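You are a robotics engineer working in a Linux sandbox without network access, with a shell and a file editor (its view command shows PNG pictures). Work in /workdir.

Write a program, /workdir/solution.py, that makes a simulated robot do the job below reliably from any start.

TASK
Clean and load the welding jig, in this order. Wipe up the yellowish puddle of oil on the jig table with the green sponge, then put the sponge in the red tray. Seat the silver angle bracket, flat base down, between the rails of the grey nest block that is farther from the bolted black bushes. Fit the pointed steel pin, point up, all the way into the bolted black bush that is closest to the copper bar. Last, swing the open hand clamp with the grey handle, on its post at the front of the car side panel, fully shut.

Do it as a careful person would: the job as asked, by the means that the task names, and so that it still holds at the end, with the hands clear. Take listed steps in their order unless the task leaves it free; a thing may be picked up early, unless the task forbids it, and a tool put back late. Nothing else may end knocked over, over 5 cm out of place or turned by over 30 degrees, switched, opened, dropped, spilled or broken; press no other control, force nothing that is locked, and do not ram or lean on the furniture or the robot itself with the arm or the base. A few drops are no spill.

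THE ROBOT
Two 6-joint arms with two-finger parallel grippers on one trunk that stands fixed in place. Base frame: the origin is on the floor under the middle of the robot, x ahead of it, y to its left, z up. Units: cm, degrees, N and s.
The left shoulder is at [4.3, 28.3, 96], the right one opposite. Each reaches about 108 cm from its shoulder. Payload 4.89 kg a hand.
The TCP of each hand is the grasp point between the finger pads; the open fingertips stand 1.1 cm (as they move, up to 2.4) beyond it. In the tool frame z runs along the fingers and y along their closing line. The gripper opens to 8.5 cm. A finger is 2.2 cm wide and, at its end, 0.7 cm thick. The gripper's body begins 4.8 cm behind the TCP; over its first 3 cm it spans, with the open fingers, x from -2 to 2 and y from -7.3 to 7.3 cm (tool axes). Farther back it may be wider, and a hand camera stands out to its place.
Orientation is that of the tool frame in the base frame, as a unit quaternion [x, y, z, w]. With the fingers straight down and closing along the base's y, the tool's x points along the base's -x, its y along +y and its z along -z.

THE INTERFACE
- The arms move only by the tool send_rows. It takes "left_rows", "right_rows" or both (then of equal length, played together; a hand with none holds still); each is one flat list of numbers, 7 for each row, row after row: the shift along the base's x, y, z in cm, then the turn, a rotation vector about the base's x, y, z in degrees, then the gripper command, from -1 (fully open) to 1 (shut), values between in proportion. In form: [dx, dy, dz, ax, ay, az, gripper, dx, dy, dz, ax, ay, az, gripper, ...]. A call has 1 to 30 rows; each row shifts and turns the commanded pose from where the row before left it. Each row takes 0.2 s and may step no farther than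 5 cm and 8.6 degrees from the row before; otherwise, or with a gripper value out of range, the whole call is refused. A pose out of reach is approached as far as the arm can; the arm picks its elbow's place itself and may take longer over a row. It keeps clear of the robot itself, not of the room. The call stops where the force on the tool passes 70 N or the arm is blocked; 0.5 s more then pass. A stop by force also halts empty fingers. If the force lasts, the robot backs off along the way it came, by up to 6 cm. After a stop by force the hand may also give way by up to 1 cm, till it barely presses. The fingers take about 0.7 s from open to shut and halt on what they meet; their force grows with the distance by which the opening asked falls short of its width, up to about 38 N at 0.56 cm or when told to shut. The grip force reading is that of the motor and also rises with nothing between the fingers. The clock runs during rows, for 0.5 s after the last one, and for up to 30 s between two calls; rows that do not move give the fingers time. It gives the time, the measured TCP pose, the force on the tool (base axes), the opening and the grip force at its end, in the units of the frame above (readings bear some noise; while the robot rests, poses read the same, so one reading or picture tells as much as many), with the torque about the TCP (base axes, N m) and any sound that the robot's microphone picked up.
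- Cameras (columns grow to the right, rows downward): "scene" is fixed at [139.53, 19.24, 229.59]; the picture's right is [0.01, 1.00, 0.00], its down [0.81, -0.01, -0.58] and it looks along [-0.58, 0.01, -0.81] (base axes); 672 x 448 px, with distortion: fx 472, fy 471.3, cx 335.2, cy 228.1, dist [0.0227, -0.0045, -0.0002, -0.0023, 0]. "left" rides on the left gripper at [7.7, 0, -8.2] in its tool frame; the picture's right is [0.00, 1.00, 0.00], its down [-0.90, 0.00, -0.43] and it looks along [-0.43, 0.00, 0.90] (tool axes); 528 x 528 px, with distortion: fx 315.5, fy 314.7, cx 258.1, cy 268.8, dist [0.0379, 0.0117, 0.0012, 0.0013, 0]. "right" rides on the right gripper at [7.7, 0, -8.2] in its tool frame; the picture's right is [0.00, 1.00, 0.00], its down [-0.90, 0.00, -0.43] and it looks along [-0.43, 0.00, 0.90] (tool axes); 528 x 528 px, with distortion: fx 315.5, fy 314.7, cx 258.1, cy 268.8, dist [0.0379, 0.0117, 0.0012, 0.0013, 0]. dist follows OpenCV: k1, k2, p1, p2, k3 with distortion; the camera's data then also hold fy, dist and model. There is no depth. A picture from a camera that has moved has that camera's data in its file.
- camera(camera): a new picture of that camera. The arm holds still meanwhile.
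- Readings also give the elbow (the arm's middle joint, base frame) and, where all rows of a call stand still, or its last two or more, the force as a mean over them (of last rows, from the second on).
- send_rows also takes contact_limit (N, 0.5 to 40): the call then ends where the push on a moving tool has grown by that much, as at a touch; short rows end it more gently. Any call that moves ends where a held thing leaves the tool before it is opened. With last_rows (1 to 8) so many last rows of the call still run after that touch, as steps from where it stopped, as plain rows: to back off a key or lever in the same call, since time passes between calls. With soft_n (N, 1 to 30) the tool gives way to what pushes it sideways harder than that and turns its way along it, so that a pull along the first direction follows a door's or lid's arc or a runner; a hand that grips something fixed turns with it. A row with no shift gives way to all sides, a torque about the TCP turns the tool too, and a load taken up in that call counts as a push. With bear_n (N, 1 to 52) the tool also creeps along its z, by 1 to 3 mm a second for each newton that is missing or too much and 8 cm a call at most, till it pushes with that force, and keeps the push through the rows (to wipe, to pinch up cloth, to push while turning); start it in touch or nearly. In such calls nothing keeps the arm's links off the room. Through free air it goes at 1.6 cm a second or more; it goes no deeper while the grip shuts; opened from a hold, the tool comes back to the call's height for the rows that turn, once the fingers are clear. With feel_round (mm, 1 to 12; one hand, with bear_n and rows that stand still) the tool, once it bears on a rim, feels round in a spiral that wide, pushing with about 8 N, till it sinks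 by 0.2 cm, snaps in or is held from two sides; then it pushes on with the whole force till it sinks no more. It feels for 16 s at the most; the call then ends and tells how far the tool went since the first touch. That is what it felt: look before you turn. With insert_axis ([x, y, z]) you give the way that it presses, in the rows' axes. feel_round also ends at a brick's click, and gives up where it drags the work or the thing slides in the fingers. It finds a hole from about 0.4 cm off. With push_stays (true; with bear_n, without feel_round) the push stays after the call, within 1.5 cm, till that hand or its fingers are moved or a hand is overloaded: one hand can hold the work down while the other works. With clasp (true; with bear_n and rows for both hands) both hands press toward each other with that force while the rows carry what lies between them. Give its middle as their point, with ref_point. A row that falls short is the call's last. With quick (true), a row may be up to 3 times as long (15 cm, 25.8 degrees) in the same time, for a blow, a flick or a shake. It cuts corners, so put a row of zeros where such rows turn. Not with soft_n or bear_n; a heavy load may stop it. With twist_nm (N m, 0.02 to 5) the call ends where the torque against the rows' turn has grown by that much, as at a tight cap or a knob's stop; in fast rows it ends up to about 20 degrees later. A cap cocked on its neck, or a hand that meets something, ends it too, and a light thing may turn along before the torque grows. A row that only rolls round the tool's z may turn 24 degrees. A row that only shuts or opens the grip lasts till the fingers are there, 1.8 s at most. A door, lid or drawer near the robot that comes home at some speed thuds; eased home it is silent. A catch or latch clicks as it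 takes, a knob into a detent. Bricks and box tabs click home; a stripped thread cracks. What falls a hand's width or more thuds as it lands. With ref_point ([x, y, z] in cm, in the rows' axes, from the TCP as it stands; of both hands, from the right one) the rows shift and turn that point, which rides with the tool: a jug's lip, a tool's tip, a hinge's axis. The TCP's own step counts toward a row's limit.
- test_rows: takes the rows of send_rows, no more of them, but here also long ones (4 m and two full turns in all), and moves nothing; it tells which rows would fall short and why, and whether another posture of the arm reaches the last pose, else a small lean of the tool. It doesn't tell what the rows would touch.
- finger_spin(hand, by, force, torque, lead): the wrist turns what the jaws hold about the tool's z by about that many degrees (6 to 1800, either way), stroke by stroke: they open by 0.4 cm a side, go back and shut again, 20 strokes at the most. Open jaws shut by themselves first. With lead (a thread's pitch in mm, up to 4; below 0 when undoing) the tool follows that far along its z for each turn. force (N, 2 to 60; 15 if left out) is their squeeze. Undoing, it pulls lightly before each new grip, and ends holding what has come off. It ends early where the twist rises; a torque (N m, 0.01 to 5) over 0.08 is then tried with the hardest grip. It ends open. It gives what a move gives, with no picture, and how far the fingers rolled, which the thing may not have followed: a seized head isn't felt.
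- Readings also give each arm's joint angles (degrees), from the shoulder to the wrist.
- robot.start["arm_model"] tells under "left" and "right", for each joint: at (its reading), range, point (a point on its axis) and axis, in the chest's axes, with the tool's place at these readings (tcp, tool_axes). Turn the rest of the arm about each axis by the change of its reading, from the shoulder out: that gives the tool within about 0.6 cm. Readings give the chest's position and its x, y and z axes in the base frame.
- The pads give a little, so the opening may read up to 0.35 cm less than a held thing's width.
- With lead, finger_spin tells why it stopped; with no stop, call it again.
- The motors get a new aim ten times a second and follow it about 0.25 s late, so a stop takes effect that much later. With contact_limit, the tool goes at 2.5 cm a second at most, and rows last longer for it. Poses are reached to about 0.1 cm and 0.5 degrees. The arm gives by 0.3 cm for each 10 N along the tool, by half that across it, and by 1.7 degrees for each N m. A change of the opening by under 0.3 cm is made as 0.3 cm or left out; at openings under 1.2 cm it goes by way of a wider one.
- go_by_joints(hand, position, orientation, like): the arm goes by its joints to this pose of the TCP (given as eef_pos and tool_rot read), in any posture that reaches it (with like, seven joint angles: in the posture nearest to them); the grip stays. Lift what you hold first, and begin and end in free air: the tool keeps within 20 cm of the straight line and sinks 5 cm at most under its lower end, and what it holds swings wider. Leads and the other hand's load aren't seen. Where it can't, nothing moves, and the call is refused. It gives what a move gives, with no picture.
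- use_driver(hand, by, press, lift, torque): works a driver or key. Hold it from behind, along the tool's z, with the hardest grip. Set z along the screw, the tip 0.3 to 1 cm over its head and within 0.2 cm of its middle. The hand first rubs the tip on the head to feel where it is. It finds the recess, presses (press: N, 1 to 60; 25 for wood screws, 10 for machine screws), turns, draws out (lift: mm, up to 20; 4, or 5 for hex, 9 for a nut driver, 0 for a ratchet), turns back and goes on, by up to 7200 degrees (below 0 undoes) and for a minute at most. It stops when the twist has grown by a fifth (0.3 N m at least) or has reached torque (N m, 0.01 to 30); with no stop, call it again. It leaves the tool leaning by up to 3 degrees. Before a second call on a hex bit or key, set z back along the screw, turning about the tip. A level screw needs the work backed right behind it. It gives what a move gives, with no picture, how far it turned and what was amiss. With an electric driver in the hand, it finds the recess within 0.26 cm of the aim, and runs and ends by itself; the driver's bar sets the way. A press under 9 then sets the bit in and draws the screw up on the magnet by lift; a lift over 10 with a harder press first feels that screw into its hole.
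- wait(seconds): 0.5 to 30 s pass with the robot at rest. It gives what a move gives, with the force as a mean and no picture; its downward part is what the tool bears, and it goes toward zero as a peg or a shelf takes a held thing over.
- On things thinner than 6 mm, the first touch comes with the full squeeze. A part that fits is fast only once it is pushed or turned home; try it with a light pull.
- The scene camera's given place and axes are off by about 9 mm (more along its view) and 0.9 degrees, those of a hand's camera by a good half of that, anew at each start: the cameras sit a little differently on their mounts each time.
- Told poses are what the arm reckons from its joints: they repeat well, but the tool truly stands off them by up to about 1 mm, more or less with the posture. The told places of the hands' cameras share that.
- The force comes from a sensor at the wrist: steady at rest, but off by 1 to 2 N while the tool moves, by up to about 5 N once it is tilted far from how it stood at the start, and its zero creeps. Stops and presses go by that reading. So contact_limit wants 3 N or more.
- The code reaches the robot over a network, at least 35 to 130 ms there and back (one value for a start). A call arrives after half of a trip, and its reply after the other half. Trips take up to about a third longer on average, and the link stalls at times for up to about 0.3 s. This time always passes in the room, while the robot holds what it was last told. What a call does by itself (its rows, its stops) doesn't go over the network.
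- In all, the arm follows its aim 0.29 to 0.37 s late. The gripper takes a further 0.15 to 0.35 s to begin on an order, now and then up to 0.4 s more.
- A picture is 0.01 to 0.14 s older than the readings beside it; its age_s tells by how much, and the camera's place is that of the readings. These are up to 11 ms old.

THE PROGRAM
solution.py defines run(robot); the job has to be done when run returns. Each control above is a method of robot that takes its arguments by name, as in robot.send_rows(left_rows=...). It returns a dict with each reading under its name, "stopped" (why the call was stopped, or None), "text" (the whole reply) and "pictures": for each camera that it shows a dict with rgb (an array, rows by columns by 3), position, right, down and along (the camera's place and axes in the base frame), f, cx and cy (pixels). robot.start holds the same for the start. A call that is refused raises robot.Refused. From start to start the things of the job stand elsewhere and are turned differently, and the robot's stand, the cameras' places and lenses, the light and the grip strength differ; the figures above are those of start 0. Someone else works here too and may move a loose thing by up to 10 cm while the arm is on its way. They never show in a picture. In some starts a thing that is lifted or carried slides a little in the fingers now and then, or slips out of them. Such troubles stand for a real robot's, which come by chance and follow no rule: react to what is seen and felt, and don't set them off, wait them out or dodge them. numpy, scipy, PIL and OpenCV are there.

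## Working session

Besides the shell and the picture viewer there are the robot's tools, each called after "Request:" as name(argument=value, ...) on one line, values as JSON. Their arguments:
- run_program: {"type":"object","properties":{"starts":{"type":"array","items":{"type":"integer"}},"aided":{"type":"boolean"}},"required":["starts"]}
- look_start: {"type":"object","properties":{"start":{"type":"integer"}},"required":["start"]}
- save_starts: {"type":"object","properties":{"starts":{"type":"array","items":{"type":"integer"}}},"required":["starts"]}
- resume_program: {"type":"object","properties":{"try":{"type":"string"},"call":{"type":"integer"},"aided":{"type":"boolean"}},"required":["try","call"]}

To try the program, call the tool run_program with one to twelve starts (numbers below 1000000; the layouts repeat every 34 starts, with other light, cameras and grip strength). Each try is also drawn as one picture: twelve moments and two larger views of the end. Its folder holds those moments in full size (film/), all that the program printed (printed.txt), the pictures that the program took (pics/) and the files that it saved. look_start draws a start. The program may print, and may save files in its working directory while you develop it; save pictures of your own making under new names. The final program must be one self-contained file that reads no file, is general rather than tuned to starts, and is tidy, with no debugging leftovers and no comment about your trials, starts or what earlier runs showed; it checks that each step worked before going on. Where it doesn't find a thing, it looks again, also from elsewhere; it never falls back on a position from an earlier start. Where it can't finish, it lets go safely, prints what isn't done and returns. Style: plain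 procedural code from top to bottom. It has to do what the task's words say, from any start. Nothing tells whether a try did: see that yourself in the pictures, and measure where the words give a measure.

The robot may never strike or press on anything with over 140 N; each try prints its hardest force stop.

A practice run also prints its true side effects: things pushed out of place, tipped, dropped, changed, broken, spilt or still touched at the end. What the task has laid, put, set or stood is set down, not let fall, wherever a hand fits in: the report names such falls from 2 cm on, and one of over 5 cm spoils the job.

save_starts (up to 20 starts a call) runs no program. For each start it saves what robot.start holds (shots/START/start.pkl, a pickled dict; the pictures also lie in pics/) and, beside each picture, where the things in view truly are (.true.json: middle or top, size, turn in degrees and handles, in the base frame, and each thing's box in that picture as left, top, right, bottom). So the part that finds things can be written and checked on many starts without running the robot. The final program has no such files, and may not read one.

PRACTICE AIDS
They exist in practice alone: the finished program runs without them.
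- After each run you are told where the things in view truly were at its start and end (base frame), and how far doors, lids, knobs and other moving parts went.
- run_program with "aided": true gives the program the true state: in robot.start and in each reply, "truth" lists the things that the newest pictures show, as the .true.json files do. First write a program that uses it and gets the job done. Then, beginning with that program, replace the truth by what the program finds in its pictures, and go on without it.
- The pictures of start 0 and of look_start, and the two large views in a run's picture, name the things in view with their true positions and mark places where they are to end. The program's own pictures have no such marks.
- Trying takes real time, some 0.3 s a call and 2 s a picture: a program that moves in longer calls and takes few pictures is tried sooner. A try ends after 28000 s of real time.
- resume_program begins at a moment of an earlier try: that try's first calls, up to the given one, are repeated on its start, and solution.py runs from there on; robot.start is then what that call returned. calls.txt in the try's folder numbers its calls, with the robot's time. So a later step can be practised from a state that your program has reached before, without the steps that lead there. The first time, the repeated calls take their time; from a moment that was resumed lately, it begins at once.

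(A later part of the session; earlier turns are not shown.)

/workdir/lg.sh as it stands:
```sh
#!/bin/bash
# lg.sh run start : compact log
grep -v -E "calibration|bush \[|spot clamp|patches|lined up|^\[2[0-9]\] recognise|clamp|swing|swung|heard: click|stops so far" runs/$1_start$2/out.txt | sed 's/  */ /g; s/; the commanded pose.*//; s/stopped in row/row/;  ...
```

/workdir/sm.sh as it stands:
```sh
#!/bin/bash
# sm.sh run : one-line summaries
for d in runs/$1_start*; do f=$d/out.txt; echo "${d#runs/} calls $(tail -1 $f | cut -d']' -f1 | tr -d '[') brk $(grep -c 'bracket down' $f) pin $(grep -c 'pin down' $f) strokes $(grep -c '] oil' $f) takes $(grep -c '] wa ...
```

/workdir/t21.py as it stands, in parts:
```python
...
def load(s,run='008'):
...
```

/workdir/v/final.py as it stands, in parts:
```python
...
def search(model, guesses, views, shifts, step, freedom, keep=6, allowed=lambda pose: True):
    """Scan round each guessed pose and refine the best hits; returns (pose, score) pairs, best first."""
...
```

Request:
run_program(starts=[1020,1022,1035,1044,1048,1049,1052,1030])

```text
start 1020: the program ran to its end; ended at 225 s after 160 calls; force stops 0; side effects: none; picture: runs/020_start1020/film.png
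truly, at the start (base frame, cm): scouring sponge middle [53.7, -5.7, 72.6]; shim tray middle [29.0, 33.2, 72.5], turned -45.0 degrees; gusset bracket middle [64.3, 4.9, 72.8], turned -45.0 degrees; left bracket nest top [57.3, 27.6, 74.0], turned -45.0 degrees; locating pin middle [72.8, -6.4, 75.0], turned -45.0 degrees; left pin bush top [95.5, -13.4, 71.0], turned -45.0 degrees; front middle hand clamp middle [45.2, 55.1, 125.0], turned to 75.0 degrees (shut 0.0, open 75.0)
truly, at the end (base frame, cm): scouring sponge middle [29.4, 33.2, 73.0]; shim tray middle [29.0, 33.2, 72.5], turned -45.0 degrees; gusset bracket middle [57.3, 27.5, 75.8], turned -45.0 degrees; left bracket nest top [57.3, 27.6, 74.0], turned -45.0 degrees; locating pin middle [95.5, -13.5, 75.0], turned -45.0 degrees; left pin bush top [95.5, -13.4, 71.0], turned -45.0 degrees; front middle hand clamp middle [50.4, 60.3, 119.5], turned to -0.0 degrees (shut 0.0, open 75.0)
truly, parts that move: front middle hand clamp turns from 0 (shut) to 75 (open) degrees: 75 at the start, -0 to 75 on the way, -0 at the end; front left hand clamp turns from 0 (shut) to 75 (open) degrees: -0 at the start, -0 to -0 on the way, -0 at the end
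The job is done.
ok cpu 25

start 1022: the program ran to its end; ended at 248 s after 168 calls; force stops 0; side effects: none; picture: runs/020_start1022/film.png
truly, at the start (base frame, cm): scouring sponge middle [53.7, -12.7, 72.6]; shim tray middle [29.0, 26.2, 72.5], turned -45.0 degrees; gusset bracket middle [64.3, -2.1, 72.8], turned -45.0 degrees; left bracket nest top [57.3, 20.5, 74.0], turned -45.0 degrees; locating pin middle [72.8, -13.4, 75.0], turned -45.0 degrees; left pin bush top [95.5, -20.5, 71.0], turned -45.0 degrees; front middle hand clamp middle [45.2, 48.1, 125.0], turned to 75.0 degrees (shut 0.0, open 75.0)
truly, at the end (base frame, cm): scouring sponge middle [29.0, 26.1, 73.0]; shim tray middle [29.0, 26.2, 72.5], turned -45.0 degrees; gusset bracket middle [57.2, 20.5, 75.8], turned -45.0 degrees; left bracket nest top [57.3, 20.5, 74.0], turned -45.0 degrees; locating pin middle [95.5, -20.5, 75.0], turned -45.0 degrees; left pin bush top [95.5, -20.5, 71.0], turned -45.0 degrees; front middle hand clamp middle [50.4, 53.2, 119.5], turned to -0.0 degrees (shut 0.0, open 75.0)
truly, parts that move: front middle hand clamp turns from 0 (shut) to 75 (open) degrees: 75 at the start, -0 to 75 on the way, -0 at the end; front left hand clamp turns from 0 (shut) to 75 (open) degrees: -0 at the start, -0 to -0 on the way, -0 at the end
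The job is done.
ok cpu 31

start 1035: the program ran to its end; ended at 236 s after 167 calls; force stops 0; side effects: none; picture: runs/020_start1035/film.png
truly, at the start (base frame, cm): scouring sponge middle [57.3, -9.2, 72.6]; shim tray middle [32.5, 29.7, 72.5], turned -45.0 degrees; gusset bracket middle [67.9, 1.4, 72.8], turned -45.0 degrees; left bracket nest top [60.8, 24.1, 74.0], turned -45.0 degrees; locating pin middle [76.4, -9.9, 75.0], turned -45.0 degrees; left pin bush top [99.0, -16.9, 71.0], turned -45.0 degrees; front middle hand clamp middle [48.8, 51.6, 125.0], turned to 75.0 degrees (shut 0.0, open 75.0)
truly, at the end (base frame, cm): scouring sponge middle [32.7, 29.7, 73.0]; shim tray middle [32.5, 29.7, 72.5], turned -45.0 degrees; gusset bracket middle [60.8, 24.0, 75.8], turned -45.0 degrees; left bracket nest top [60.8, 24.1, 74.0], turned -45.0 degrees; locating pin middle [99.0, -16.9, 75.0], turned -45.0 degrees; left pin bush top [99.0, -16.9, 71.0], turned -45.0 degrees; front middle hand clamp middle [53.9, 56.8, 119.5], turned to -0.0 degrees (shut 0.0, open 75.0)
truly, parts that move: front middle hand clamp turns from 0 (shut) to 75 (open) degrees: 75 at the start, -0 to 75 on the way, -0 at the end; front left hand clamp turns from 0 (shut) to 75 (open) degrees: -0 at the start, -0 to -0 on the way, -0 at the end
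The job is done.
ok cpu 21

start 1044: the program ran to its end; ended at 250 s after 166 calls; force stops 0; side effects: none; picture: runs/020_start1044/film.png
truly, at the start (base frame, cm): scouring sponge middle [57.3, -2.1, 72.6]; shim tray middle [32.5, 36.8, 72.5], turned -45.0 degrees; gusset bracket middle [67.9, 8.5, 72.8], turned -45.0 degrees; left bracket nest top [60.8, 31.1, 74.0], turned -45.0 degrees; locating pin middle [76.4, -2.8, 75.0], turned -45.0 degrees; left pin bush top [99.0, -9.9, 71.0], turned -45.0 degrees; front middle hand clamp middle [48.8, 58.7, 125.0], turned to 75.0 degrees (shut 0.0, open 75.0)
truly, at the end (base frame, cm): scouring sponge middle [32.6, 36.8, 73.0]; shim tray middle [32.5, 36.8, 72.5], turned -45.0 degrees; gusset bracket middle [60.8, 31.1, 75.8], turned -45.0 degrees; left bracket nest top [60.8, 31.1, 74.0], turned -45.0 degrees; locating pin middle [99.1, -9.9, 75.0], turned -45.0 degrees; left pin bush top [99.0, -9.9, 71.0], turned -45.0 degrees; front middle hand clamp middle [53.9, 63.8, 119.5], turned to -0.0 degrees (shut 0.0, open 75.0)
truly, parts that move: front middle hand clamp turns from 0 (shut) to 75 (open) degrees: 75 at the start, -0 to 75 on the way, -0 at the end; front left hand clamp turns from 0 (shut) to 75 (open) degrees: -0 at the start, -0 to -0 on the way, -0 at the end
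The job is done.
ok cpu 29

start 1048: the program ran to its end; ended at 424 s after 270 calls; force stops 0; side effects: none; picture: runs/020_start1048/film.png
truly, at the start (base frame, cm): scouring sponge middle [34.0, -57.0, 72.6]; shim tray middle [44.0, -12.0, 72.5], turned -90.0 degrees; gusset bracket middle [49.0, -57.0, 72.8], turned -90.0 degrees; left bracket nest top [60.0, -36.0, 74.0], turned -90.0 degrees; locating pin middle [47.0, -71.0, 75.0], turned -90.0 degrees; left pin bush top [58.0, -92.0, 71.0], turned -90.0 degrees; front middle hand clamp middle [71.0, -8.0, 125.0], turned to 75.0 degrees (shut 0.0, open 75.0); front left hand clamp middle [78.4, 29.7, 119.4], turned to -0.0 degrees (shut 0.0, open 75.0)
truly, at the end (base frame, cm): scouring sponge middle [44.0, -11.6, 73.0]; shim tray middle [44.0, -12.0, 72.5], turned -90.0 degrees; gusset bracket middle [60.0, -36.1, 75.8], turned -90.0 degrees; left bracket nest top [60.0, -36.0, 74.0], turned -90.0 degrees; locating pin middle [58.0, -92.0, 75.0], turned 71.0 degrees; left pin bush top [58.0, -92.0, 71.0], turned -90.0 degrees; front middle hand clamp middle [78.3, -8.0, 119.5], turned to -0.0 degrees (shut 0.0, open 75.0); front left hand clamp middle [78.4, 29.7, 119.4], turned to -0.0 degrees (shut 0.0, open 75.0)
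truly, parts that move: front middle hand clamp turns from 0 (shut) to 75 (open) degrees: 75 at the start, -0 to 75 on the way, -0 at the end; front left hand clamp turns from 0 (shut) to 75 (open) degrees: -0 at the start, -0 to -0 on the way, -0 at the end
The job is done.
ok cpu 91

start 1049: the program ran to its end; ended at 227 s after 159 calls; force stops 0; side effects: none; picture: runs/020_start1049/film.png
truly, at the start (base frame, cm): scouring sponge middle [60.8, -5.7, 72.6]; shim tray middle [36.1, 33.2, 72.5], turned -45.0 degrees; gusset bracket middle [71.4, 4.9, 72.8], turned -45.0 degrees; left bracket nest top [64.3, 27.6, 74.0], turned -45.0 degrees; locating pin middle [79.9, -6.4, 75.0], turned -45.0 degrees; left pin bush top [102.5, -13.4, 71.0], turned -45.0 degrees; front middle hand clamp middle [52.3, 55.1, 125.0], turned to 75.0 degrees (shut 0.0, open 75.0)
truly, at the end (base frame, cm): scouring sponge middle [36.1, 33.3, 73.0]; shim tray middle [36.1, 33.2, 72.5], turned -45.0 degrees; gusset bracket middle [64.4, 27.7, 75.8], turned -45.0 degrees; left bracket nest top [64.3, 27.6, 74.0], turned -45.0 degrees; locating pin middle [102.6, -13.5, 75.0], turned -75.0 degrees; left pin bush top [102.5, -13.4, 71.0], turned -45.0 degrees; front middle hand clamp middle [57.5, 60.3, 119.5], turned to -0.0 degrees (shut 0.0, open 75.0)
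truly, parts that move: front middle hand clamp turns from 0 (shut) to 75 (open) degrees: 75 at the start, -0 to 75 on the way, -0 at the end; front left hand clamp turns from 0 (shut) to 75 (open) degrees: -0 at the start, -0 to -0 on the way, -0 at the end
The job is done.
ok cpu 23

start 1052: the program ran to its end; ended at 280 s after 177 calls; force stops 0; side effects: none; picture: runs/020_start1052/film.png
truly, at the start (base frame, cm): scouring sponge middle [64.4, -9.2, 72.6]; shim tray middle [39.6, 29.7, 72.5], turned -45.0 degrees; gusset bracket middle [75.0, 1.4, 72.8], turned -45.0 degrees; left bracket nest top [67.9, 24.1, 74.0], turned -45.0 degrees; locating pin middle [83.4, -9.9, 75.0], turned -45.0 degrees; left pin bush top [106.1, -16.9, 71.0], turned -45.0 degrees; front middle hand clamp middle [55.8, 51.6, 125.0], turned to 75.0 degrees (shut 0.0, open 75.0)
truly, at the end (base frame, cm): scouring sponge middle [39.7, 29.8, 73.0]; shim tray middle [39.6, 29.7, 72.5], turned -45.0 degrees; gusset bracket middle [67.8, 24.0, 75.8], turned -45.0 degrees; left bracket nest top [67.9, 24.1, 74.0], turned -45.0 degrees; locating pin middle [106.1, -16.9, 75.0], turned 14.0 degrees; left pin bush top [106.1, -16.9, 71.0], turned -45.0 degrees; front middle hand clamp middle [61.0, 56.8, 119.5], turned to -0.0 degrees (shut 0.0, open 75.0)
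truly, parts that move: front middle hand clamp turns from 0 (shut) to 75 (open) degrees: 75 at the start, -0 to 75 on the way, -0 at the end; front left hand clamp turns from 0 (shut) to 75 (open) degrees: -0 at the start, -0 to -0 on the way, -0 at the end
The job is done.
ok cpu 51

start 1030: the program ran to its end; ended at 247 s after 173 calls; force stops 0; side effects: none; picture: runs/020_start1030/film.png
truly, at the start (base frame, cm): scouring sponge middle [53.7, -12.7, 72.6]; shim tray middle [29.0, 26.2, 72.5], turned -45.0 degrees; gusset bracket middle [64.3, -2.1, 72.8], turned -45.0 degrees; left bracket nest top [57.3, 20.5, 74.0], turned -45.0 degrees; locating pin middle [72.8, -13.4, 75.0], turned -45.0 degrees; left pin bush top [95.5, -20.5, 71.0], turned -45.0 degrees; front middle hand clamp middle [45.2, 48.1, 125.0], turned to 75.0 degrees (shut 0.0, open 75.0)
truly, at the end (base frame, cm): scouring sponge middle [29.1, 26.2, 73.0]; shim tray middle [29.0, 26.2, 72.5], turned -45.0 degrees; gusset bracket middle [57.3, 20.5, 75.8], turned -45.0 degrees; left bracket nest top [57.3, 20.5, 74.0], turned -45.0 degrees; locating pin middle [95.5, -20.5, 75.0], turned -46.0 degrees; left pin bush top [95.5, -20.5, 71.0], turned -45.0 degrees; front middle hand clamp middle [50.4, 53.2, 119.5], turned to -0.0 degrees (shut 0.0, open 75.0)
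truly, parts that move: front middle hand clamp turns from 0 (shut) to 75 (open) degrees: 75 at the start, -0 to 75 on the way, -0 at the end; front left hand clamp turns from 0 (shut) to 75 (open) degrees: -0 at the start, -0 to -0 on the way, -0 at the end
The job is done.
ok cpu 24
```

```bash
cd /workdir; ./sm.sh 020; ./lg.sh 020 1048; grep -h "hardest\|force" runs/020_start1048/printed.txt; grep "\] oil" runs/020_*/out.txt; ls runs/020_start1048/pics | head -5
```

```text
020_start1020 calls 160 brk 1 pin 1 strokes 1 takes 3 moved 0 left 0 stops 0 | The job is done. ok cpu 25 
020_start1022 calls 168 brk 2 pin 1 strokes 1 takes 3 moved 0 left 0 stops 0 | The job is done. ok cpu 31 
020_start1030 calls 173 brk 2 pin 1 strokes 1 takes 3 moved 0 left 0 stops 0 | The job is done. ok cpu 24 
020_start1035 calls 167 brk 1 pin 1 strokes 1 takes 3 moved 0 left 0 stops 0 | The job is done. ok cpu 21 
020_start1044 calls 166 brk 1 pin 1 strokes 1 takes 4 moved 0 left 0 stops 0 | The job is done. ok cpu 29 
020_start1048 calls 270 brk 1 pin 1 strokes 1 takes 8 moved 0 left 3 stops 3 | The job is done. ok cpu 91 
020_start1049 calls 159 brk 1 pin 1 strokes 1 takes 3 moved 0 left 0 stops 0 | The job is done. ok cpu 23 
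020_start1052 calls 177 brk 1 pin 1 strokes 1 takes 4 moved 0 left 1 stops 1 | The job is done. ok cpu 51 
[30] recognise tray poses_by_colour 1066 0.77 [ 44.11 -12.03 72.5 ] 0
[30] recognise sponge poses_by_colour 127 0.71 [ 34.21 -56.88 72.7 ] 0
[30] recognise bracket poses_standing 235 0.56 [ 48.9 -56.93 72.8 ] 0
[30] recognise bracket poses_standing 235 0.56 [ 48.9 -56.93 72.8 ] 0
[30] recognise pin poses_standing 56 0.57 [ 47.01 -71.01 75.02] 0
[30] recognise pin poses_standing 56 0.57 [ 47.01 -71.01 75.02] 0
[33] locate sponge [ 34.03 -56.9 71. ] 0.69
[37] still sponge [-0.02 -0.11 0. ] 0.73
[40] still sponge [ 0.05 -0.01 0. ] 0.63
[54] oil [] 1.0
[57] recognise tray poses_by_colour 1370 0.77 [ 44.06 -11.81 72.5 ] 0
[60] locate sponge [ 44.29 -28.95 71.02] 0.61
[61] way sponge True lean 0.23 0.0 yaw -14.26 -89.86 6.6 24.45
[64] still sponge [-0.07 0.06 0. ] 0.74
[68] still sponge [-0.01 -0.04 0. ] 0.64
[72] tray before [-0.01 -0.19 0. ] 0.55
[79] recognise tray poses_by_colour 1180 0.68 [ 44.1 -11.87 72.5 ] 0
[79] sponge in tray [5. 3.26 3. ]
[82] locate bracket [ 48.98 -57. 71. ] 0.57
[83] way bracket True lean 15.0 15.0 yaw 0.27 0.09 8.0 24.48
[86] still bracket [0.05 0.05 0. ] 0.62
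[90] still bracket [-0.05 0.03 0. ] 0.66
[92] gripped [-0.04 0.12 0. ]
[94] STOP: row 5 (right hand): the held thing left the tool
[100] locate bracket [ 50.85 -52.46 71. ] 0.12
[103] recognise bracket poses_standing 383 0.61 [ 50.25 -55.23 72.8 ] 0
[103] recognise bracket poses_standing 399 0.62 [ 50.17 -55.21 72.8 ] 0
[104] way bracket True lean 15.0 15.0 yaw 2.17 0.09 8.0 25.44
[107] still bracket [0.05 0.03 0. ] 0.67
[110] still bracket [-0.35 -0.46 0. ] 0.15
[115] locate bracket [ 50.03 -54.79 71. ] 0.15
[118] recognise bracket poses_standing 261 0.48 [ 44.03 -56.15 72.8 ] 0
[118] recognise bracket poses_standing 326 0.54 [ 44.07 -56.32 72.8 ] 0
[118] recognise bracket poses_standing 515 0.7 [ 43.95 -56.43 72.8 ] 0
[118] recognise bracket poses_standing 515 0.7 [ 43.95 -56.43 72.8 ] 0
[119] way bracket True lean 15.0 15.0 yaw 2.36 0.09 8.0 16.84
[122] still bracket [-0.02 0.08 0. ] 0.65
[126] still bracket [-0. -0. 0.] 0.7
[128] gripped [-0.02 0.08 0. ]
[131] in hand bracket 0.56 0.6 [ 0.02 0. -0.04] [ 0. -0.86 0. ]
[131] nest 0.53 [-0.04 0. 0. ] [0. 0. 0.1]
[143] bracket down [0. 0. 0.] -0.03
[152] seated 0.63 [-0.1 -0.11 -0.13] 2.34
[155] locate pin [ 47.05 -71.01 71. ] 0.64
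[156] way pin True lean 40.0 40.0 yaw 179.75 179.68 1.8 20.97
[159] still pin [0. 0.01 0. ] 0.89
[162] still pin [0.03 0.02 0. ] 0.88
[164] gripped [ 0.01 -0.05 0. ]
[166] STOP: row 9 (right hand): the held thing left the tool
[171] locate pin [ 53.61 -83.93 71. ] 0.0
[174] recognise pin poses_fallen 18 0.33 [ 54.77 -89.17 72.22] 97
[174] recognise pin poses_fallen 23 0.35 [ 55.11 -89.2 72.22] 97
[174] recognise pin poses_askew 38 0.44 [ 55.12 -90.44 72.42] 88
[181] way pin False lean 0.0 9.16 yaw -87.16 0.01 1.8 20.83
[184] still pin [0.27 0.02 0. ] 0.53
[187] still pin [0.08 0.11 0. ] 0.5
[189] gripped [-0.1 -0.01 0. ]
[198] locate pin [ 39.06 -36.65 72.71] 0.58
[201] recognise pin poses_fallen 88 0.57 [ 43.01 -36.9 72.22] 97
[202] way pin True lean 45.0 52.0 yaw -3.48 -0.0 1.8 24.78
[205] still pin [-0.04 0.03 0. ] 0.63
[209] still pin [-0.06 -0.03 0. ] 0.62
[211] gripped [0.01 0.04 0. ]
[213] STOP: row 9 (right hand): the held thing left the tool
[219] locate pin [ 45.78 -50.41 71. ] 0.0
[222] recognise pin poses_fallen 91 0.58 [ 46.12 -45.63 72.22] 97
[223] way pin True lean 20.0 77.0 yaw 177.33 -120.0 1.8 11.37
[226] still pin [-0.01 0.03 0. ] 0.67
[229] still pin [-0.05 -0.06 0. ] 0.67
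[231] gripped [0.03 0.04 0. ]
[234] in hand pin 0.18 0.48 [-0.74 0. 0.36] [ 0. -8.62 -0. ]
[234] bush 0.0 [0. 0. 0.]
[237] in hand pin 0.43 0.57 [ 1.02 -0. 0. ] [ 0. 12.39 0. ]
[241] pin down [0. 0. 0.] 2.15
[242] pin home 0.92
[251] fitted 0.71 [ 0.03 -0.03 -0.12] 0.39
runs/020_start1020/out.txt:[49] oil [] 1.0
runs/020_start1022/out.txt:[49] oil [] 0.99
runs/020_start1030/out.txt:[55] oil [] 1.0
runs/020_start1035/out.txt:[52] oil [] 1.0
runs/020_start1044/out.txt:[48] oil [] 0.99
runs/020_start1048/out.txt:[54] oil [] 1.0
runs/020_start1049/out.txt:[48] oil [] 0.99
runs/020_start1052/out.txt:[48] oil [] 1.0
000_left.json
000_left.png
000_right.json
000_right.png
000_scene.json
```

```bash
cd /workdir && cat > chk.py <<'E'
# montage per run: oil check picture + end views
import sys,glob,re,cv2,numpy as np
rows=[]
for d in sorted(glob.glob(f'runs/{sys.argv[1]}_start*')):
    f=cv2.imread(d+'/film.png'); big=f[600:,:640]; 
    P=sorted(glob.glob(d+'/pics/*right.png'))
    calls=[l for l in open(d+'/calls.txt')]
    try:
        n=int(re.search(r'\[(\d+)\] oil',open(d+'/out.txt').read())[1]); import pickle; log=pickle.load(open(d+'/log.pkl','rb')); k=sum(1 for x in log[1:n+1] if x[0]=='camera' and x[1]['camera']=='right'); o=cv2.imread(P[k]); b=cv2.imread(P[1])
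    except Exception as e: print(e); continue
    im=np.hstack([cv2.resize(x,(264,264)) for x in(b,o)]); cv2.putText(im,d[-4:],(5,20),0,.7,(0,0,255),2); rows.append(im)
while len(rows)%3: rows.append(rows[0]*0)
cv2.imwrite('v/a.png',np.vstack([np.hstack(rows[i:i+3]) for i in range(0,len(rows),3)]))
E
python3 chk.py 020 && echo done
```

```text
done
```

View /workdir/v/a.png

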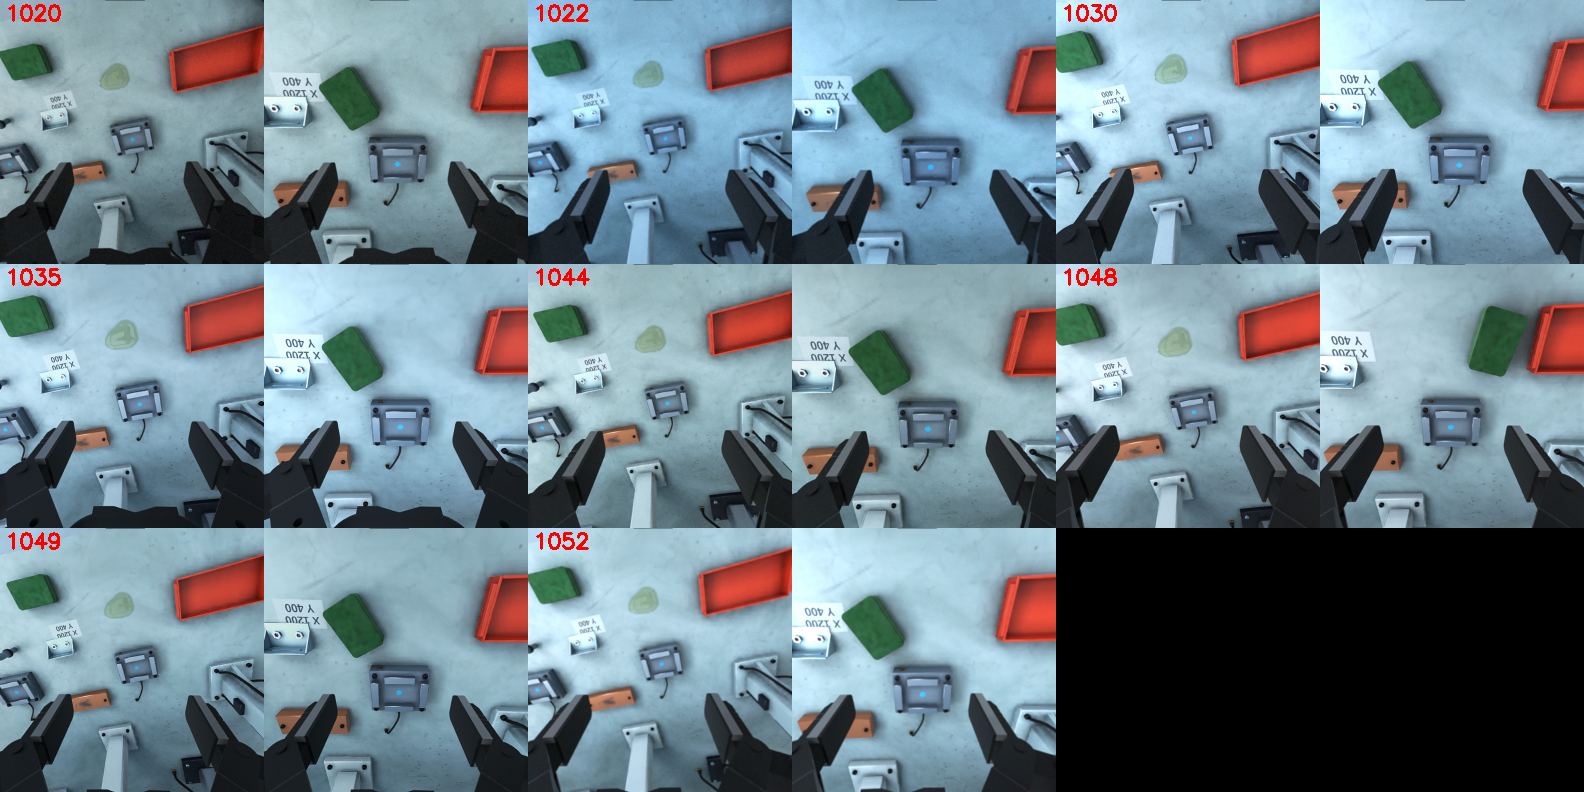

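Request:
run_program(starts=[2041,2043,2046,2051,2056,2061,2064,2068,2069,2070,2072,2073])

```text
start 2041: the program ran to its end; ended at 271 s after 154 calls; force stops 0; side effects: none; picture: runs/021_start2041/film.png
truly, at the start (base frame, cm): scouring sponge middle [53.7, -12.7, 72.6]; shim tray middle [29.0, 26.2, 72.5], turned -45.0 degrees; gusset bracket middle [64.3, -2.1, 72.8], turned -45.0 degrees; left bracket nest top [57.3, 20.5, 74.0], turned -45.0 degrees; locating pin middle [72.8, -13.4, 75.0], turned -45.0 degrees; left pin bush top [95.5, -20.5, 71.0], turned -45.0 degrees; front middle hand clamp middle [45.2, 48.1, 125.0], turned to 75.0 degrees (shut 0.0, open 75.0)
truly, at the end (base frame, cm): scouring sponge middle [29.1, 26.2, 73.0]; shim tray middle [29.0, 26.2, 72.5], turned -45.0 degrees; gusset bracket middle [57.3, 20.5, 75.8], turned -45.0 degrees; left bracket nest top [57.3, 20.5, 74.0], turned -45.0 degrees; locating pin middle [95.5, -20.4, 75.0], turned -46.0 degrees; left pin bush top [95.5, -20.5, 71.0], turned -45.0 degrees; front middle hand clamp middle [50.4, 53.2, 119.5], turned to -0.0 degrees (shut 0.0, open 75.0)
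truly, parts that move: front middle hand clamp turns from 0 (shut) to 75 (open) degrees: 75 at the start, -0 to 75 on the way, -0 at the end; front left hand clamp turns from 0 (shut) to 75 (open) degrees: -0 at the start, -0 to -0 on the way, -0 at the end
The job is done.
ok cpu 170

start 2043: the program ran to its end; ended at 330 s after 194 calls; force stops 0; side effects: none; picture: runs/021_start2043/film.png
truly, at the start (base frame, cm): scouring sponge middle [53.7, -12.7, 72.6]; shim tray middle [29.0, 26.2, 72.5], turned -45.0 degrees; gusset bracket middle [64.3, -2.1, 72.8], turned -45.0 degrees; left bracket nest top [57.3, 20.5, 74.0], turned -45.0 degrees; locating pin middle [72.8, -13.4, 75.0], turned -45.0 degrees; left pin bush top [95.5, -20.5, 71.0], turned -45.0 degrees; front middle hand clamp middle [45.2, 48.1, 125.0], turned to 75.0 degrees (shut 0.0, open 75.0)
truly, at the end (base frame, cm): scouring sponge middle [29.2, 26.2, 73.0]; shim tray middle [29.0, 26.2, 72.5], turned -45.0 degrees; gusset bracket middle [57.3, 20.5, 75.8], turned -45.0 degrees; left bracket nest top [57.3, 20.5, 74.0], turned -45.0 degrees; locating pin middle [95.5, -20.5, 75.0], turned -45.0 degrees; left pin bush top [95.5, -20.5, 71.0], turned -45.0 degrees; front middle hand clamp middle [50.4, 53.2, 119.5], turned to -0.0 degrees (shut 0.0, open 75.0)
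truly, parts that move: front middle hand clamp turns from 0 (shut) to 75 (open) degrees: 75 at the start, -0 to 75 on the way, -0 at the end; front left hand clamp turns from 0 (shut) to 75 (open) degrees: -0 at the start, -0 to -0 on the way, -0 at the end
The job is done.
ok cpu 165

start 2046: the program ran to its end; ended at 303 s after 157 calls; force stops 0; side effects: none; picture: runs/021_start2046/film.png
truly, at the start (base frame, cm): scouring sponge middle [53.7, -12.7, 72.6]; shim tray middle [29.0, 26.2, 72.5], turned -45.0 degrees; gusset bracket middle [64.3, -2.1, 72.8], turned -45.0 degrees; left bracket nest top [57.3, 20.5, 74.0], turned -45.0 degrees; locating pin middle [72.8, -13.4, 75.0], turned -45.0 degrees; left pin bush top [95.5, -20.5, 71.0], turned -45.0 degrees; front middle hand clamp middle [45.2, 48.1, 125.0], turned to 75.0 degrees (shut 0.0, open 75.0)
truly, at the end (base frame, cm): scouring sponge middle [29.0, 26.1, 73.0]; shim tray middle [29.0, 26.2, 72.5], turned -45.0 degrees; gusset bracket middle [57.3, 20.5, 75.8], turned -45.0 degrees; left bracket nest top [57.3, 20.5, 74.0], turned -45.0 degrees; locating pin middle [95.5, -20.5, 75.0], turned -46.0 degrees; left pin bush top [95.5, -20.5, 71.0], turned -45.0 degrees; front middle hand clamp middle [50.4, 53.2, 119.5], turned to -0.0 degrees (shut 0.0, open 75.0)
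truly, parts that move: front middle hand clamp turns from 0 (shut) to 75 (open) degrees: 75 at the start, -0 to 75 on the way, -0 at the end; front left hand clamp turns from 0 (shut) to 75 (open) degrees: -0 at the start, -0 to -0 on the way, -0 at the end
The job is done.
ok cpu 163

start 2051: the simulator could not run this start; take another

start 2056: the simulator could not run this start; take another

start 2061: the program ran to its end; ended at 267 s after 151 calls; force stops 0; side effects: none; picture: runs/021_start2061/film.png
truly, at the start (base frame, cm): scouring sponge middle [57.3, -9.2, 72.6]; shim tray middle [32.5, 29.7, 72.5], turned -45.0 degrees; gusset bracket middle [67.9, 1.4, 72.8], turned -45.0 degrees; left bracket nest top [60.8, 24.0, 74.0], turned -45.0 degrees; locating pin middle [76.4, -9.9, 75.0], turned -45.0 degrees; left pin bush top [99.0, -17.0, 71.0], turned -45.0 degrees; front middle hand clamp middle [48.8, 51.6, 125.0], turned to 75.0 degrees (shut 0.0, open 75.0)
truly, at the end (base frame, cm): scouring sponge middle [32.6, 29.7, 73.0]; shim tray middle [32.5, 29.7, 72.5], turned -45.0 degrees; gusset bracket middle [60.8, 24.0, 75.8], turned -45.0 degrees; left bracket nest top [60.8, 24.0, 74.0], turned -45.0 degrees; locating pin middle [99.1, -16.9, 75.0], turned -46.0 degrees; left pin bush top [99.0, -17.0, 71.0], turned -45.0 degrees; front middle hand clamp middle [53.9, 56.7, 119.5], turned to -0.0 degrees (shut 0.0, open 75.0)
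truly, parts that move: front middle hand clamp turns from 0 (shut) to 75 (open) degrees: 75 at the start, -0 to 75 on the way, -0 at the end; front left hand clamp turns from 0 (shut) to 75 (open) degrees: -0 at the start, -0 to -0 on the way, -0 at the end
The job is done.
ok cpu 166

start 2064: the program ran to its end; ended at 286 s after 181 calls; force stops 0; side effects: none; picture: runs/021_start2064/film.png
truly, at the start (base frame, cm): scouring sponge middle [57.3, -2.1, 72.6]; shim tray middle [32.5, 36.8, 72.5], turned -45.0 degrees; gusset bracket middle [67.9, 8.5, 72.8], turned -45.0 degrees; left bracket nest top [60.8, 31.1, 74.0], turned -45.0 degrees; locating pin middle [76.4, -2.8, 75.0], turned -45.0 degrees; left pin bush top [99.0, -9.9, 71.0], turned -45.0 degrees; front middle hand clamp middle [48.8, 58.7, 125.0], turned to 75.0 degrees (shut 0.0, open 75.0)
truly, at the end (base frame, cm): scouring sponge middle [32.8, 36.8, 73.0]; shim tray middle [32.5, 36.8, 72.5], turned -45.0 degrees; gusset bracket middle [60.9, 31.1, 75.8], turned -45.0 degrees; left bracket nest top [60.8, 31.1, 74.0], turned -45.0 degrees; locating pin middle [99.1, -9.9, 75.0], turned -45.0 degrees; left pin bush top [99.0, -9.9, 71.0], turned -45.0 degrees; front middle hand clamp middle [53.9, 63.8, 119.5], turned to -0.0 degrees (shut 0.0, open 75.0)
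truly, parts that move: front middle hand clamp turns from 0 (shut) to 75 (open) degrees: 75 at the start, -0 to 75 on the way, -0 at the end; front left hand clamp turns from 0 (shut) to 75 (open) degrees: -0 at the start, -0 to -0 on the way, -0 at the end
The job is done.
ok cpu 167

start 2068: the program ran to its end; ended at 286 s after 173 calls; force stops 0; side effects: none; picture: runs/021_start2068/film.png
truly, at the start (base frame, cm): scouring sponge middle [34.0, -57.0, 72.6]; shim tray middle [44.0, -12.0, 72.5], turned -90.0 degrees; gusset bracket middle [49.0, -57.0, 72.8], turned -90.0 degrees; left bracket nest top [60.0, -36.0, 74.0], turned -90.0 degrees; locating pin middle [47.0, -71.0, 75.0], turned -90.0 degrees; left pin bush top [58.0, -92.0, 71.0], turned -90.0 degrees; front middle hand clamp middle [71.0, -8.0, 125.0], turned to 75.0 degrees (shut 0.0, open 75.0); front left hand clamp middle [78.4, 29.7, 119.4], turned to -0.0 degrees (shut 0.0, open 75.0)
truly, at the end (base frame, cm): scouring sponge middle [44.0, -11.9, 73.0]; shim tray middle [44.0, -12.0, 72.5], turned -90.0 degrees; gusset bracket middle [60.1, -35.9, 75.8], turned -90.0 degrees; left bracket nest top [60.0, -36.0, 74.0], turned -90.0 degrees; locating pin middle [58.0, -92.1, 75.0], turned -90.0 degrees; left pin bush top [58.0, -92.0, 71.0], turned -90.0 degrees; front middle hand clamp middle [78.3, -8.0, 119.5], turned to -0.0 degrees (shut 0.0, open 75.0); front left hand clamp middle [78.4, 29.7, 119.4], turned to -0.0 degrees (shut 0.0, open 75.0)
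truly, parts that move: front middle hand clamp turns from 0 (shut) to 75 (open) degrees: 75 at the start, -0 to 75 on the way, -0 at the end; front left hand clamp turns from 0 (shut) to 75 (open) degrees: -0 at the start, -0 to -0 on the way, -0 at the end
The job is done.
ok cpu 166

start 2069: the program ran to its end; ended at 267 s after 154 calls; force stops 0; side effects: none; picture: runs/021_start2069/film.png
truly, at the start (base frame, cm): scouring sponge middle [60.8, -5.7, 72.6]; shim tray middle [36.1, 33.2, 72.5], turned -45.0 degrees; gusset bracket middle [71.4, 4.9, 72.8], turned -45.0 degrees; left bracket nest top [64.3, 27.6, 74.0], turned -45.0 degrees; locating pin middle [79.9, -6.4, 75.0], turned -45.0 degrees; left pin bush top [102.5, -13.4, 71.0], turned -45.0 degrees; front middle hand clamp middle [52.3, 55.1, 125.0], turned to 75.0 degrees (shut 0.0, open 75.0)
truly, at the end (base frame, cm): scouring sponge middle [36.0, 33.3, 73.0]; shim tray middle [36.1, 33.2, 72.5], turned -45.0 degrees; gusset bracket middle [64.4, 27.6, 75.8], turned -45.0 degrees; left bracket nest top [64.3, 27.6, 74.0], turned -45.0 degrees; locating pin middle [102.6, -13.5, 75.0], turned -76.0 degrees; left pin bush top [102.5, -13.4, 71.0], turned -45.0 degrees; front middle hand clamp middle [57.5, 60.3, 119.5], turned to -0.0 degrees (shut 0.0, open 75.0)
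truly, parts that move: front middle hand clamp turns from 0 (shut) to 75 (open) degrees: 75 at the start, -0 to 75 on the way, -0 at the end; front left hand clamp turns from 0 (shut) to 75 (open) degrees: -0 at the start, -0 to -0 on the way, -0 at the end
The job is done.
ok cpu 162

start 2070: the program ran to its end; ended at 526 s after 297 calls; force stops 0; side effects: none; picture: runs/021_start2070/film.png
truly, at the start (base frame, cm): scouring sponge middle [34.0, -57.0, 72.6]; shim tray middle [44.0, -12.0, 72.5], turned -90.0 degrees; gusset bracket middle [49.0, -57.0, 72.8], turned -90.0 degrees; left bracket nest top [60.0, -36.0, 74.0], turned -90.0 degrees; locating pin middle [47.0, -71.0, 75.0], turned -90.0 degrees; left pin bush top [58.0, -92.0, 71.0], turned -90.0 degrees; front middle hand clamp middle [71.0, -8.0, 125.0], turned to 75.0 degrees (shut 0.0, open 75.0); front left hand clamp middle [78.4, 29.7, 119.4], turned to -0.0 degrees (shut 0.0, open 75.0)
truly, at the end (base frame, cm): scouring sponge middle [44.1, -11.7, 73.0]; shim tray middle [44.0, -12.0, 72.5], turned -90.0 degrees; gusset bracket middle [60.0, -36.1, 75.8], turned -90.0 degrees; left bracket nest top [60.0, -36.0, 74.0], turned -90.0 degrees; locating pin middle [58.0, -92.1, 75.0], turned -18.0 degrees; left pin bush top [58.0, -92.0, 71.0], turned -90.0 degrees; front middle hand clamp middle [78.3, -8.0, 119.5], turned to -0.0 degrees (shut 0.0, open 75.0); front left hand clamp middle [78.4, 29.7, 119.4], turned to -0.0 degrees (shut 0.0, open 75.0)
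truly, parts that move: front middle hand clamp turns from 0 (shut) to 75 (open) degrees: 75 at the start, -0 to 75 on the way, -0 at the end; front left hand clamp turns from 0 (shut) to 75 (open) degrees: -0 at the start, -0 to -0 on the way, -0 at the end
The job is done.
ok cpu 210

start 2072: the program ran to its end; ended at 363 s after 181 calls; force stops 0; side effects: none; picture: runs/021_start2072/film.png
truly, at the start (base frame, cm): scouring sponge middle [64.3, -9.2, 72.6]; shim tray middle [39.6, 29.7, 72.5], turned -45.0 degrees; gusset bracket middle [75.0, 1.4, 72.8], turned -45.0 degrees; left bracket nest top [67.9, 24.0, 74.0], turned -45.0 degrees; locating pin middle [83.4, -9.9, 75.0], turned -45.0 degrees; left pin bush top [106.1, -17.0, 71.0], turned -45.0 degrees; front middle hand clamp middle [55.8, 51.6, 125.0], turned to 75.0 degrees (shut 0.0, open 75.0)
truly, at the end (base frame, cm): scouring sponge middle [39.6, 29.7, 73.0]; shim tray middle [39.6, 29.7, 72.5], turned -45.0 degrees; gusset bracket middle [67.9, 24.0, 75.8], turned -45.0 degrees; left bracket nest top [67.9, 24.0, 74.0], turned -45.0 degrees; locating pin middle [106.0, -17.0, 75.0], turned 15.0 degrees; left pin bush top [106.1, -17.0, 71.0], turned -45.0 degrees; front middle hand clamp middle [61.0, 56.7, 119.5], turned to -0.0 degrees (shut 0.0, open 75.0)
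truly, parts that move: front middle hand clamp turns from 0 (shut) to 75 (open) degrees: 75 at the start, -0 to 75 on the way, -0 at the end; front left hand clamp turns from 0 (shut) to 75 (open) degrees: -0 at the start, -0 to -0 on the way, -0 at the end
The job is done.
ok cpu 176

start 2073: the program ran to its end; ended at 336 s after 195 calls; force stops 0; side effects: none; picture: runs/021_start2073/film.png
truly, at the start (base frame, cm): scouring sponge middle [64.3, -9.2, 72.6]; shim tray middle [39.6, 29.7, 72.5], turned -45.0 degrees; gusset bracket middle [75.0, 1.4, 72.8], turned -45.0 degrees; left bracket nest top [67.9, 24.0, 74.0], turned -45.0 degrees; locating pin middle [83.4, -9.9, 75.0], turned -45.0 degrees; left pin bush top [106.1, -17.0, 71.0], turned -45.0 degrees; front middle hand clamp middle [55.8, 51.6, 125.0], turned to 75.0 degrees (shut 0.0, open 75.0)
truly, at the end (base frame, cm): scouring sponge middle [39.6, 29.7, 73.0]; shim tray middle [39.6, 29.7, 72.5], turned -45.0 degrees; gusset bracket middle [67.8, 24.0, 75.8], turned -45.0 degrees; left bracket nest top [67.9, 24.0, 74.0], turned -45.0 degrees; locating pin middle [106.1, -16.9, 75.0], turned 15.0 degrees; left pin bush top [106.1, -17.0, 71.0], turned -45.0 degrees; front middle hand clamp middle [61.0, 56.7, 119.5], turned to -0.0 degrees (shut 0.0, open 75.0)
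truly, parts that move: front middle hand clamp turns from 0 (shut) to 75 (open) degrees: 75 at the start, -0 to 75 on the way, -0 at the end; front left hand clamp turns from 0 (shut) to 75 (open) degrees: -0 at the start, -0 to -0 on the way, -0 at the end
The job is done.
ok cpu 176
```

```bash
cd /workdir; ./sm.sh 021 2>&1 | cut -c1-130; ls runs/021_start2051 2>&1 | head; cat > t58.py <<'E'
import pickle,sys
for d in sys.argv[1:]:
    log=pickle.load(open(f'runs/{d}/log.pkl','rb')); t=0; out=[]
    for i,(n,k,r) in enumerate(log):
        c=r.get('clock')
        if c is None: continue
        rows=max(len(k.get('left_rows',[])),len(k.get('right_rows',[])))/7
        if c-t-rows*.2>4: out.append((i,n[:6],round(c-t-rows*.2)))
        t=c
    print(d,out)
E
python3 t58.py 020_start1022 021_start2041 021_start2061 021_start2069; head -12 runs/021_start2041/out.txt | cut -c1-150
```

```text
021_start2041 calls 154 brk 1 pin 1 strokes 1 takes 3 moved 0 left 0 stops 0 | The job is done. ok cpu 170 
021_start2043 calls 194 brk 5 pin 1 strokes 1 takes 3 moved 0 left 0 stops 0 | The job is done. ok cpu 165 
021_start2046 calls 157 brk 1 pin 1 strokes 1 takes 3 moved 0 left 0 stops 0 | The job is done. ok cpu 163 
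tail: cannot open 'runs/021_start2051/out.txt' for reading: No such file or directory
grep: runs/021_start2051/out.txt: No such file or directory
grep: runs/021_start2051/out.txt: No such file or directory
grep: runs/021_start2051/out.txt: No such file or directory
grep: runs/021_start2051/out.txt: No such file or directory
grep: runs/021_start2051/out.txt: No such file or directory
grep: runs/021_start2051/out.txt: No such file or directory
grep: runs/021_start2051/out.txt: No such file or directory
021_start2051 calls  brk  pin  strokes  takes  moved  left  stops  | 
tail: cannot open 'runs/021_start2056/out.txt' for reading: No such file or directory
grep: runs/021_start2056/out.txt: No such file or directory
grep: runs/021_start2056/out.txt: No such file or directory
grep: runs/021_start2056/out.txt: No such file or directory
grep: runs/021_start2056/out.txt: No such file or directory
grep: runs/021_start2056/out.txt: No such file or directory
grep: runs/021_start2056/out.txt: No such file or directory
grep: runs/021_start2056/out.txt: No such file or directory
021_start2056 calls  brk  pin  strokes  takes  moved  left  stops  | 
021_start2061 calls 151 brk 1 pin 1 strokes 1 takes 3 moved 0 left 0 stops 0 | The job is done. ok cpu 166 
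021_start2064 calls 181 brk 1 pin 4 strokes 1 takes 3 moved 0 left 0 stops 0 | The job is done. ok cpu 167 
021_start2068 calls 173 brk 2 pin 1 strokes 1 takes 3 moved 0 left 0 stops 0 | The job is done. ok cpu 166 
021_start2069 calls 154 brk 1 pin 1 strokes 1 takes 3 moved 0 left 0 stops 0 | The job is done. ok cpu 162 
021_start2070 calls 297 brk 1 pin 12 strokes 1 takes 6 moved 0 left 3 stops 3 | The job is done. ok cpu 210 
021_start2072 calls 181 brk 1 pin 3 strokes 1 takes 3 moved 0 left 0 stops 0 | The job is done. ok cpu 176 
021_start2073 calls 195 brk 2 pin 5 strokes 1 takes 3 moved 0 left 0 stops 0 | The job is done. ok cpu 176 
pics
printed.txt
solution.py
020_start1022 [(26, 'send_r', 20)]
021_start2041 [(103, 'send_r', 5)]
021_start2061 [(26, 'send_r', 14), (141, 'send_r', 4)]
021_start2069 [(29, 'send_r', 15)]
[21] calibration [ 0.47  0.08  1.17  0.2  -0.47  0.16] [57.32 20.49 74.11 85.61 -7.82 74.1 ] 9 0.01
[24] recognise tray poses_by_colour 717 0.68 [29.05 26.13 72.56] 0
[24] recognise sponge poses_by_colour 132 0.73 [ 53.76 -12.7   72.76] 0
[24] recognise bracket poses_standing 170 0.5 [64.22 -2.21 72.86] 0
[24] recognise pin poses_standing 44 0.54 [ 72.92 -13.49  75.07] 0
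[24] recognise pin poses_standing 44 0.54 [ 72.92 -13.49  75.07] 0
[24] spot clamp [ 46.65  48.57 120.76] 0.56
[24] patches [([45.3, 7.2], 40), ([45.3, 7.2], 42)]
[27] locate sponge [ 53.76 -12.7   71.06] 0.66
[31] still sponge [ 0.08 -0.1   0.  ] 0.87
[32] lined up 0 [-0.02 -0.06  0.  ] 0.05
[34] still sponge [-0.01  0.02  0.  ] 0.66
```

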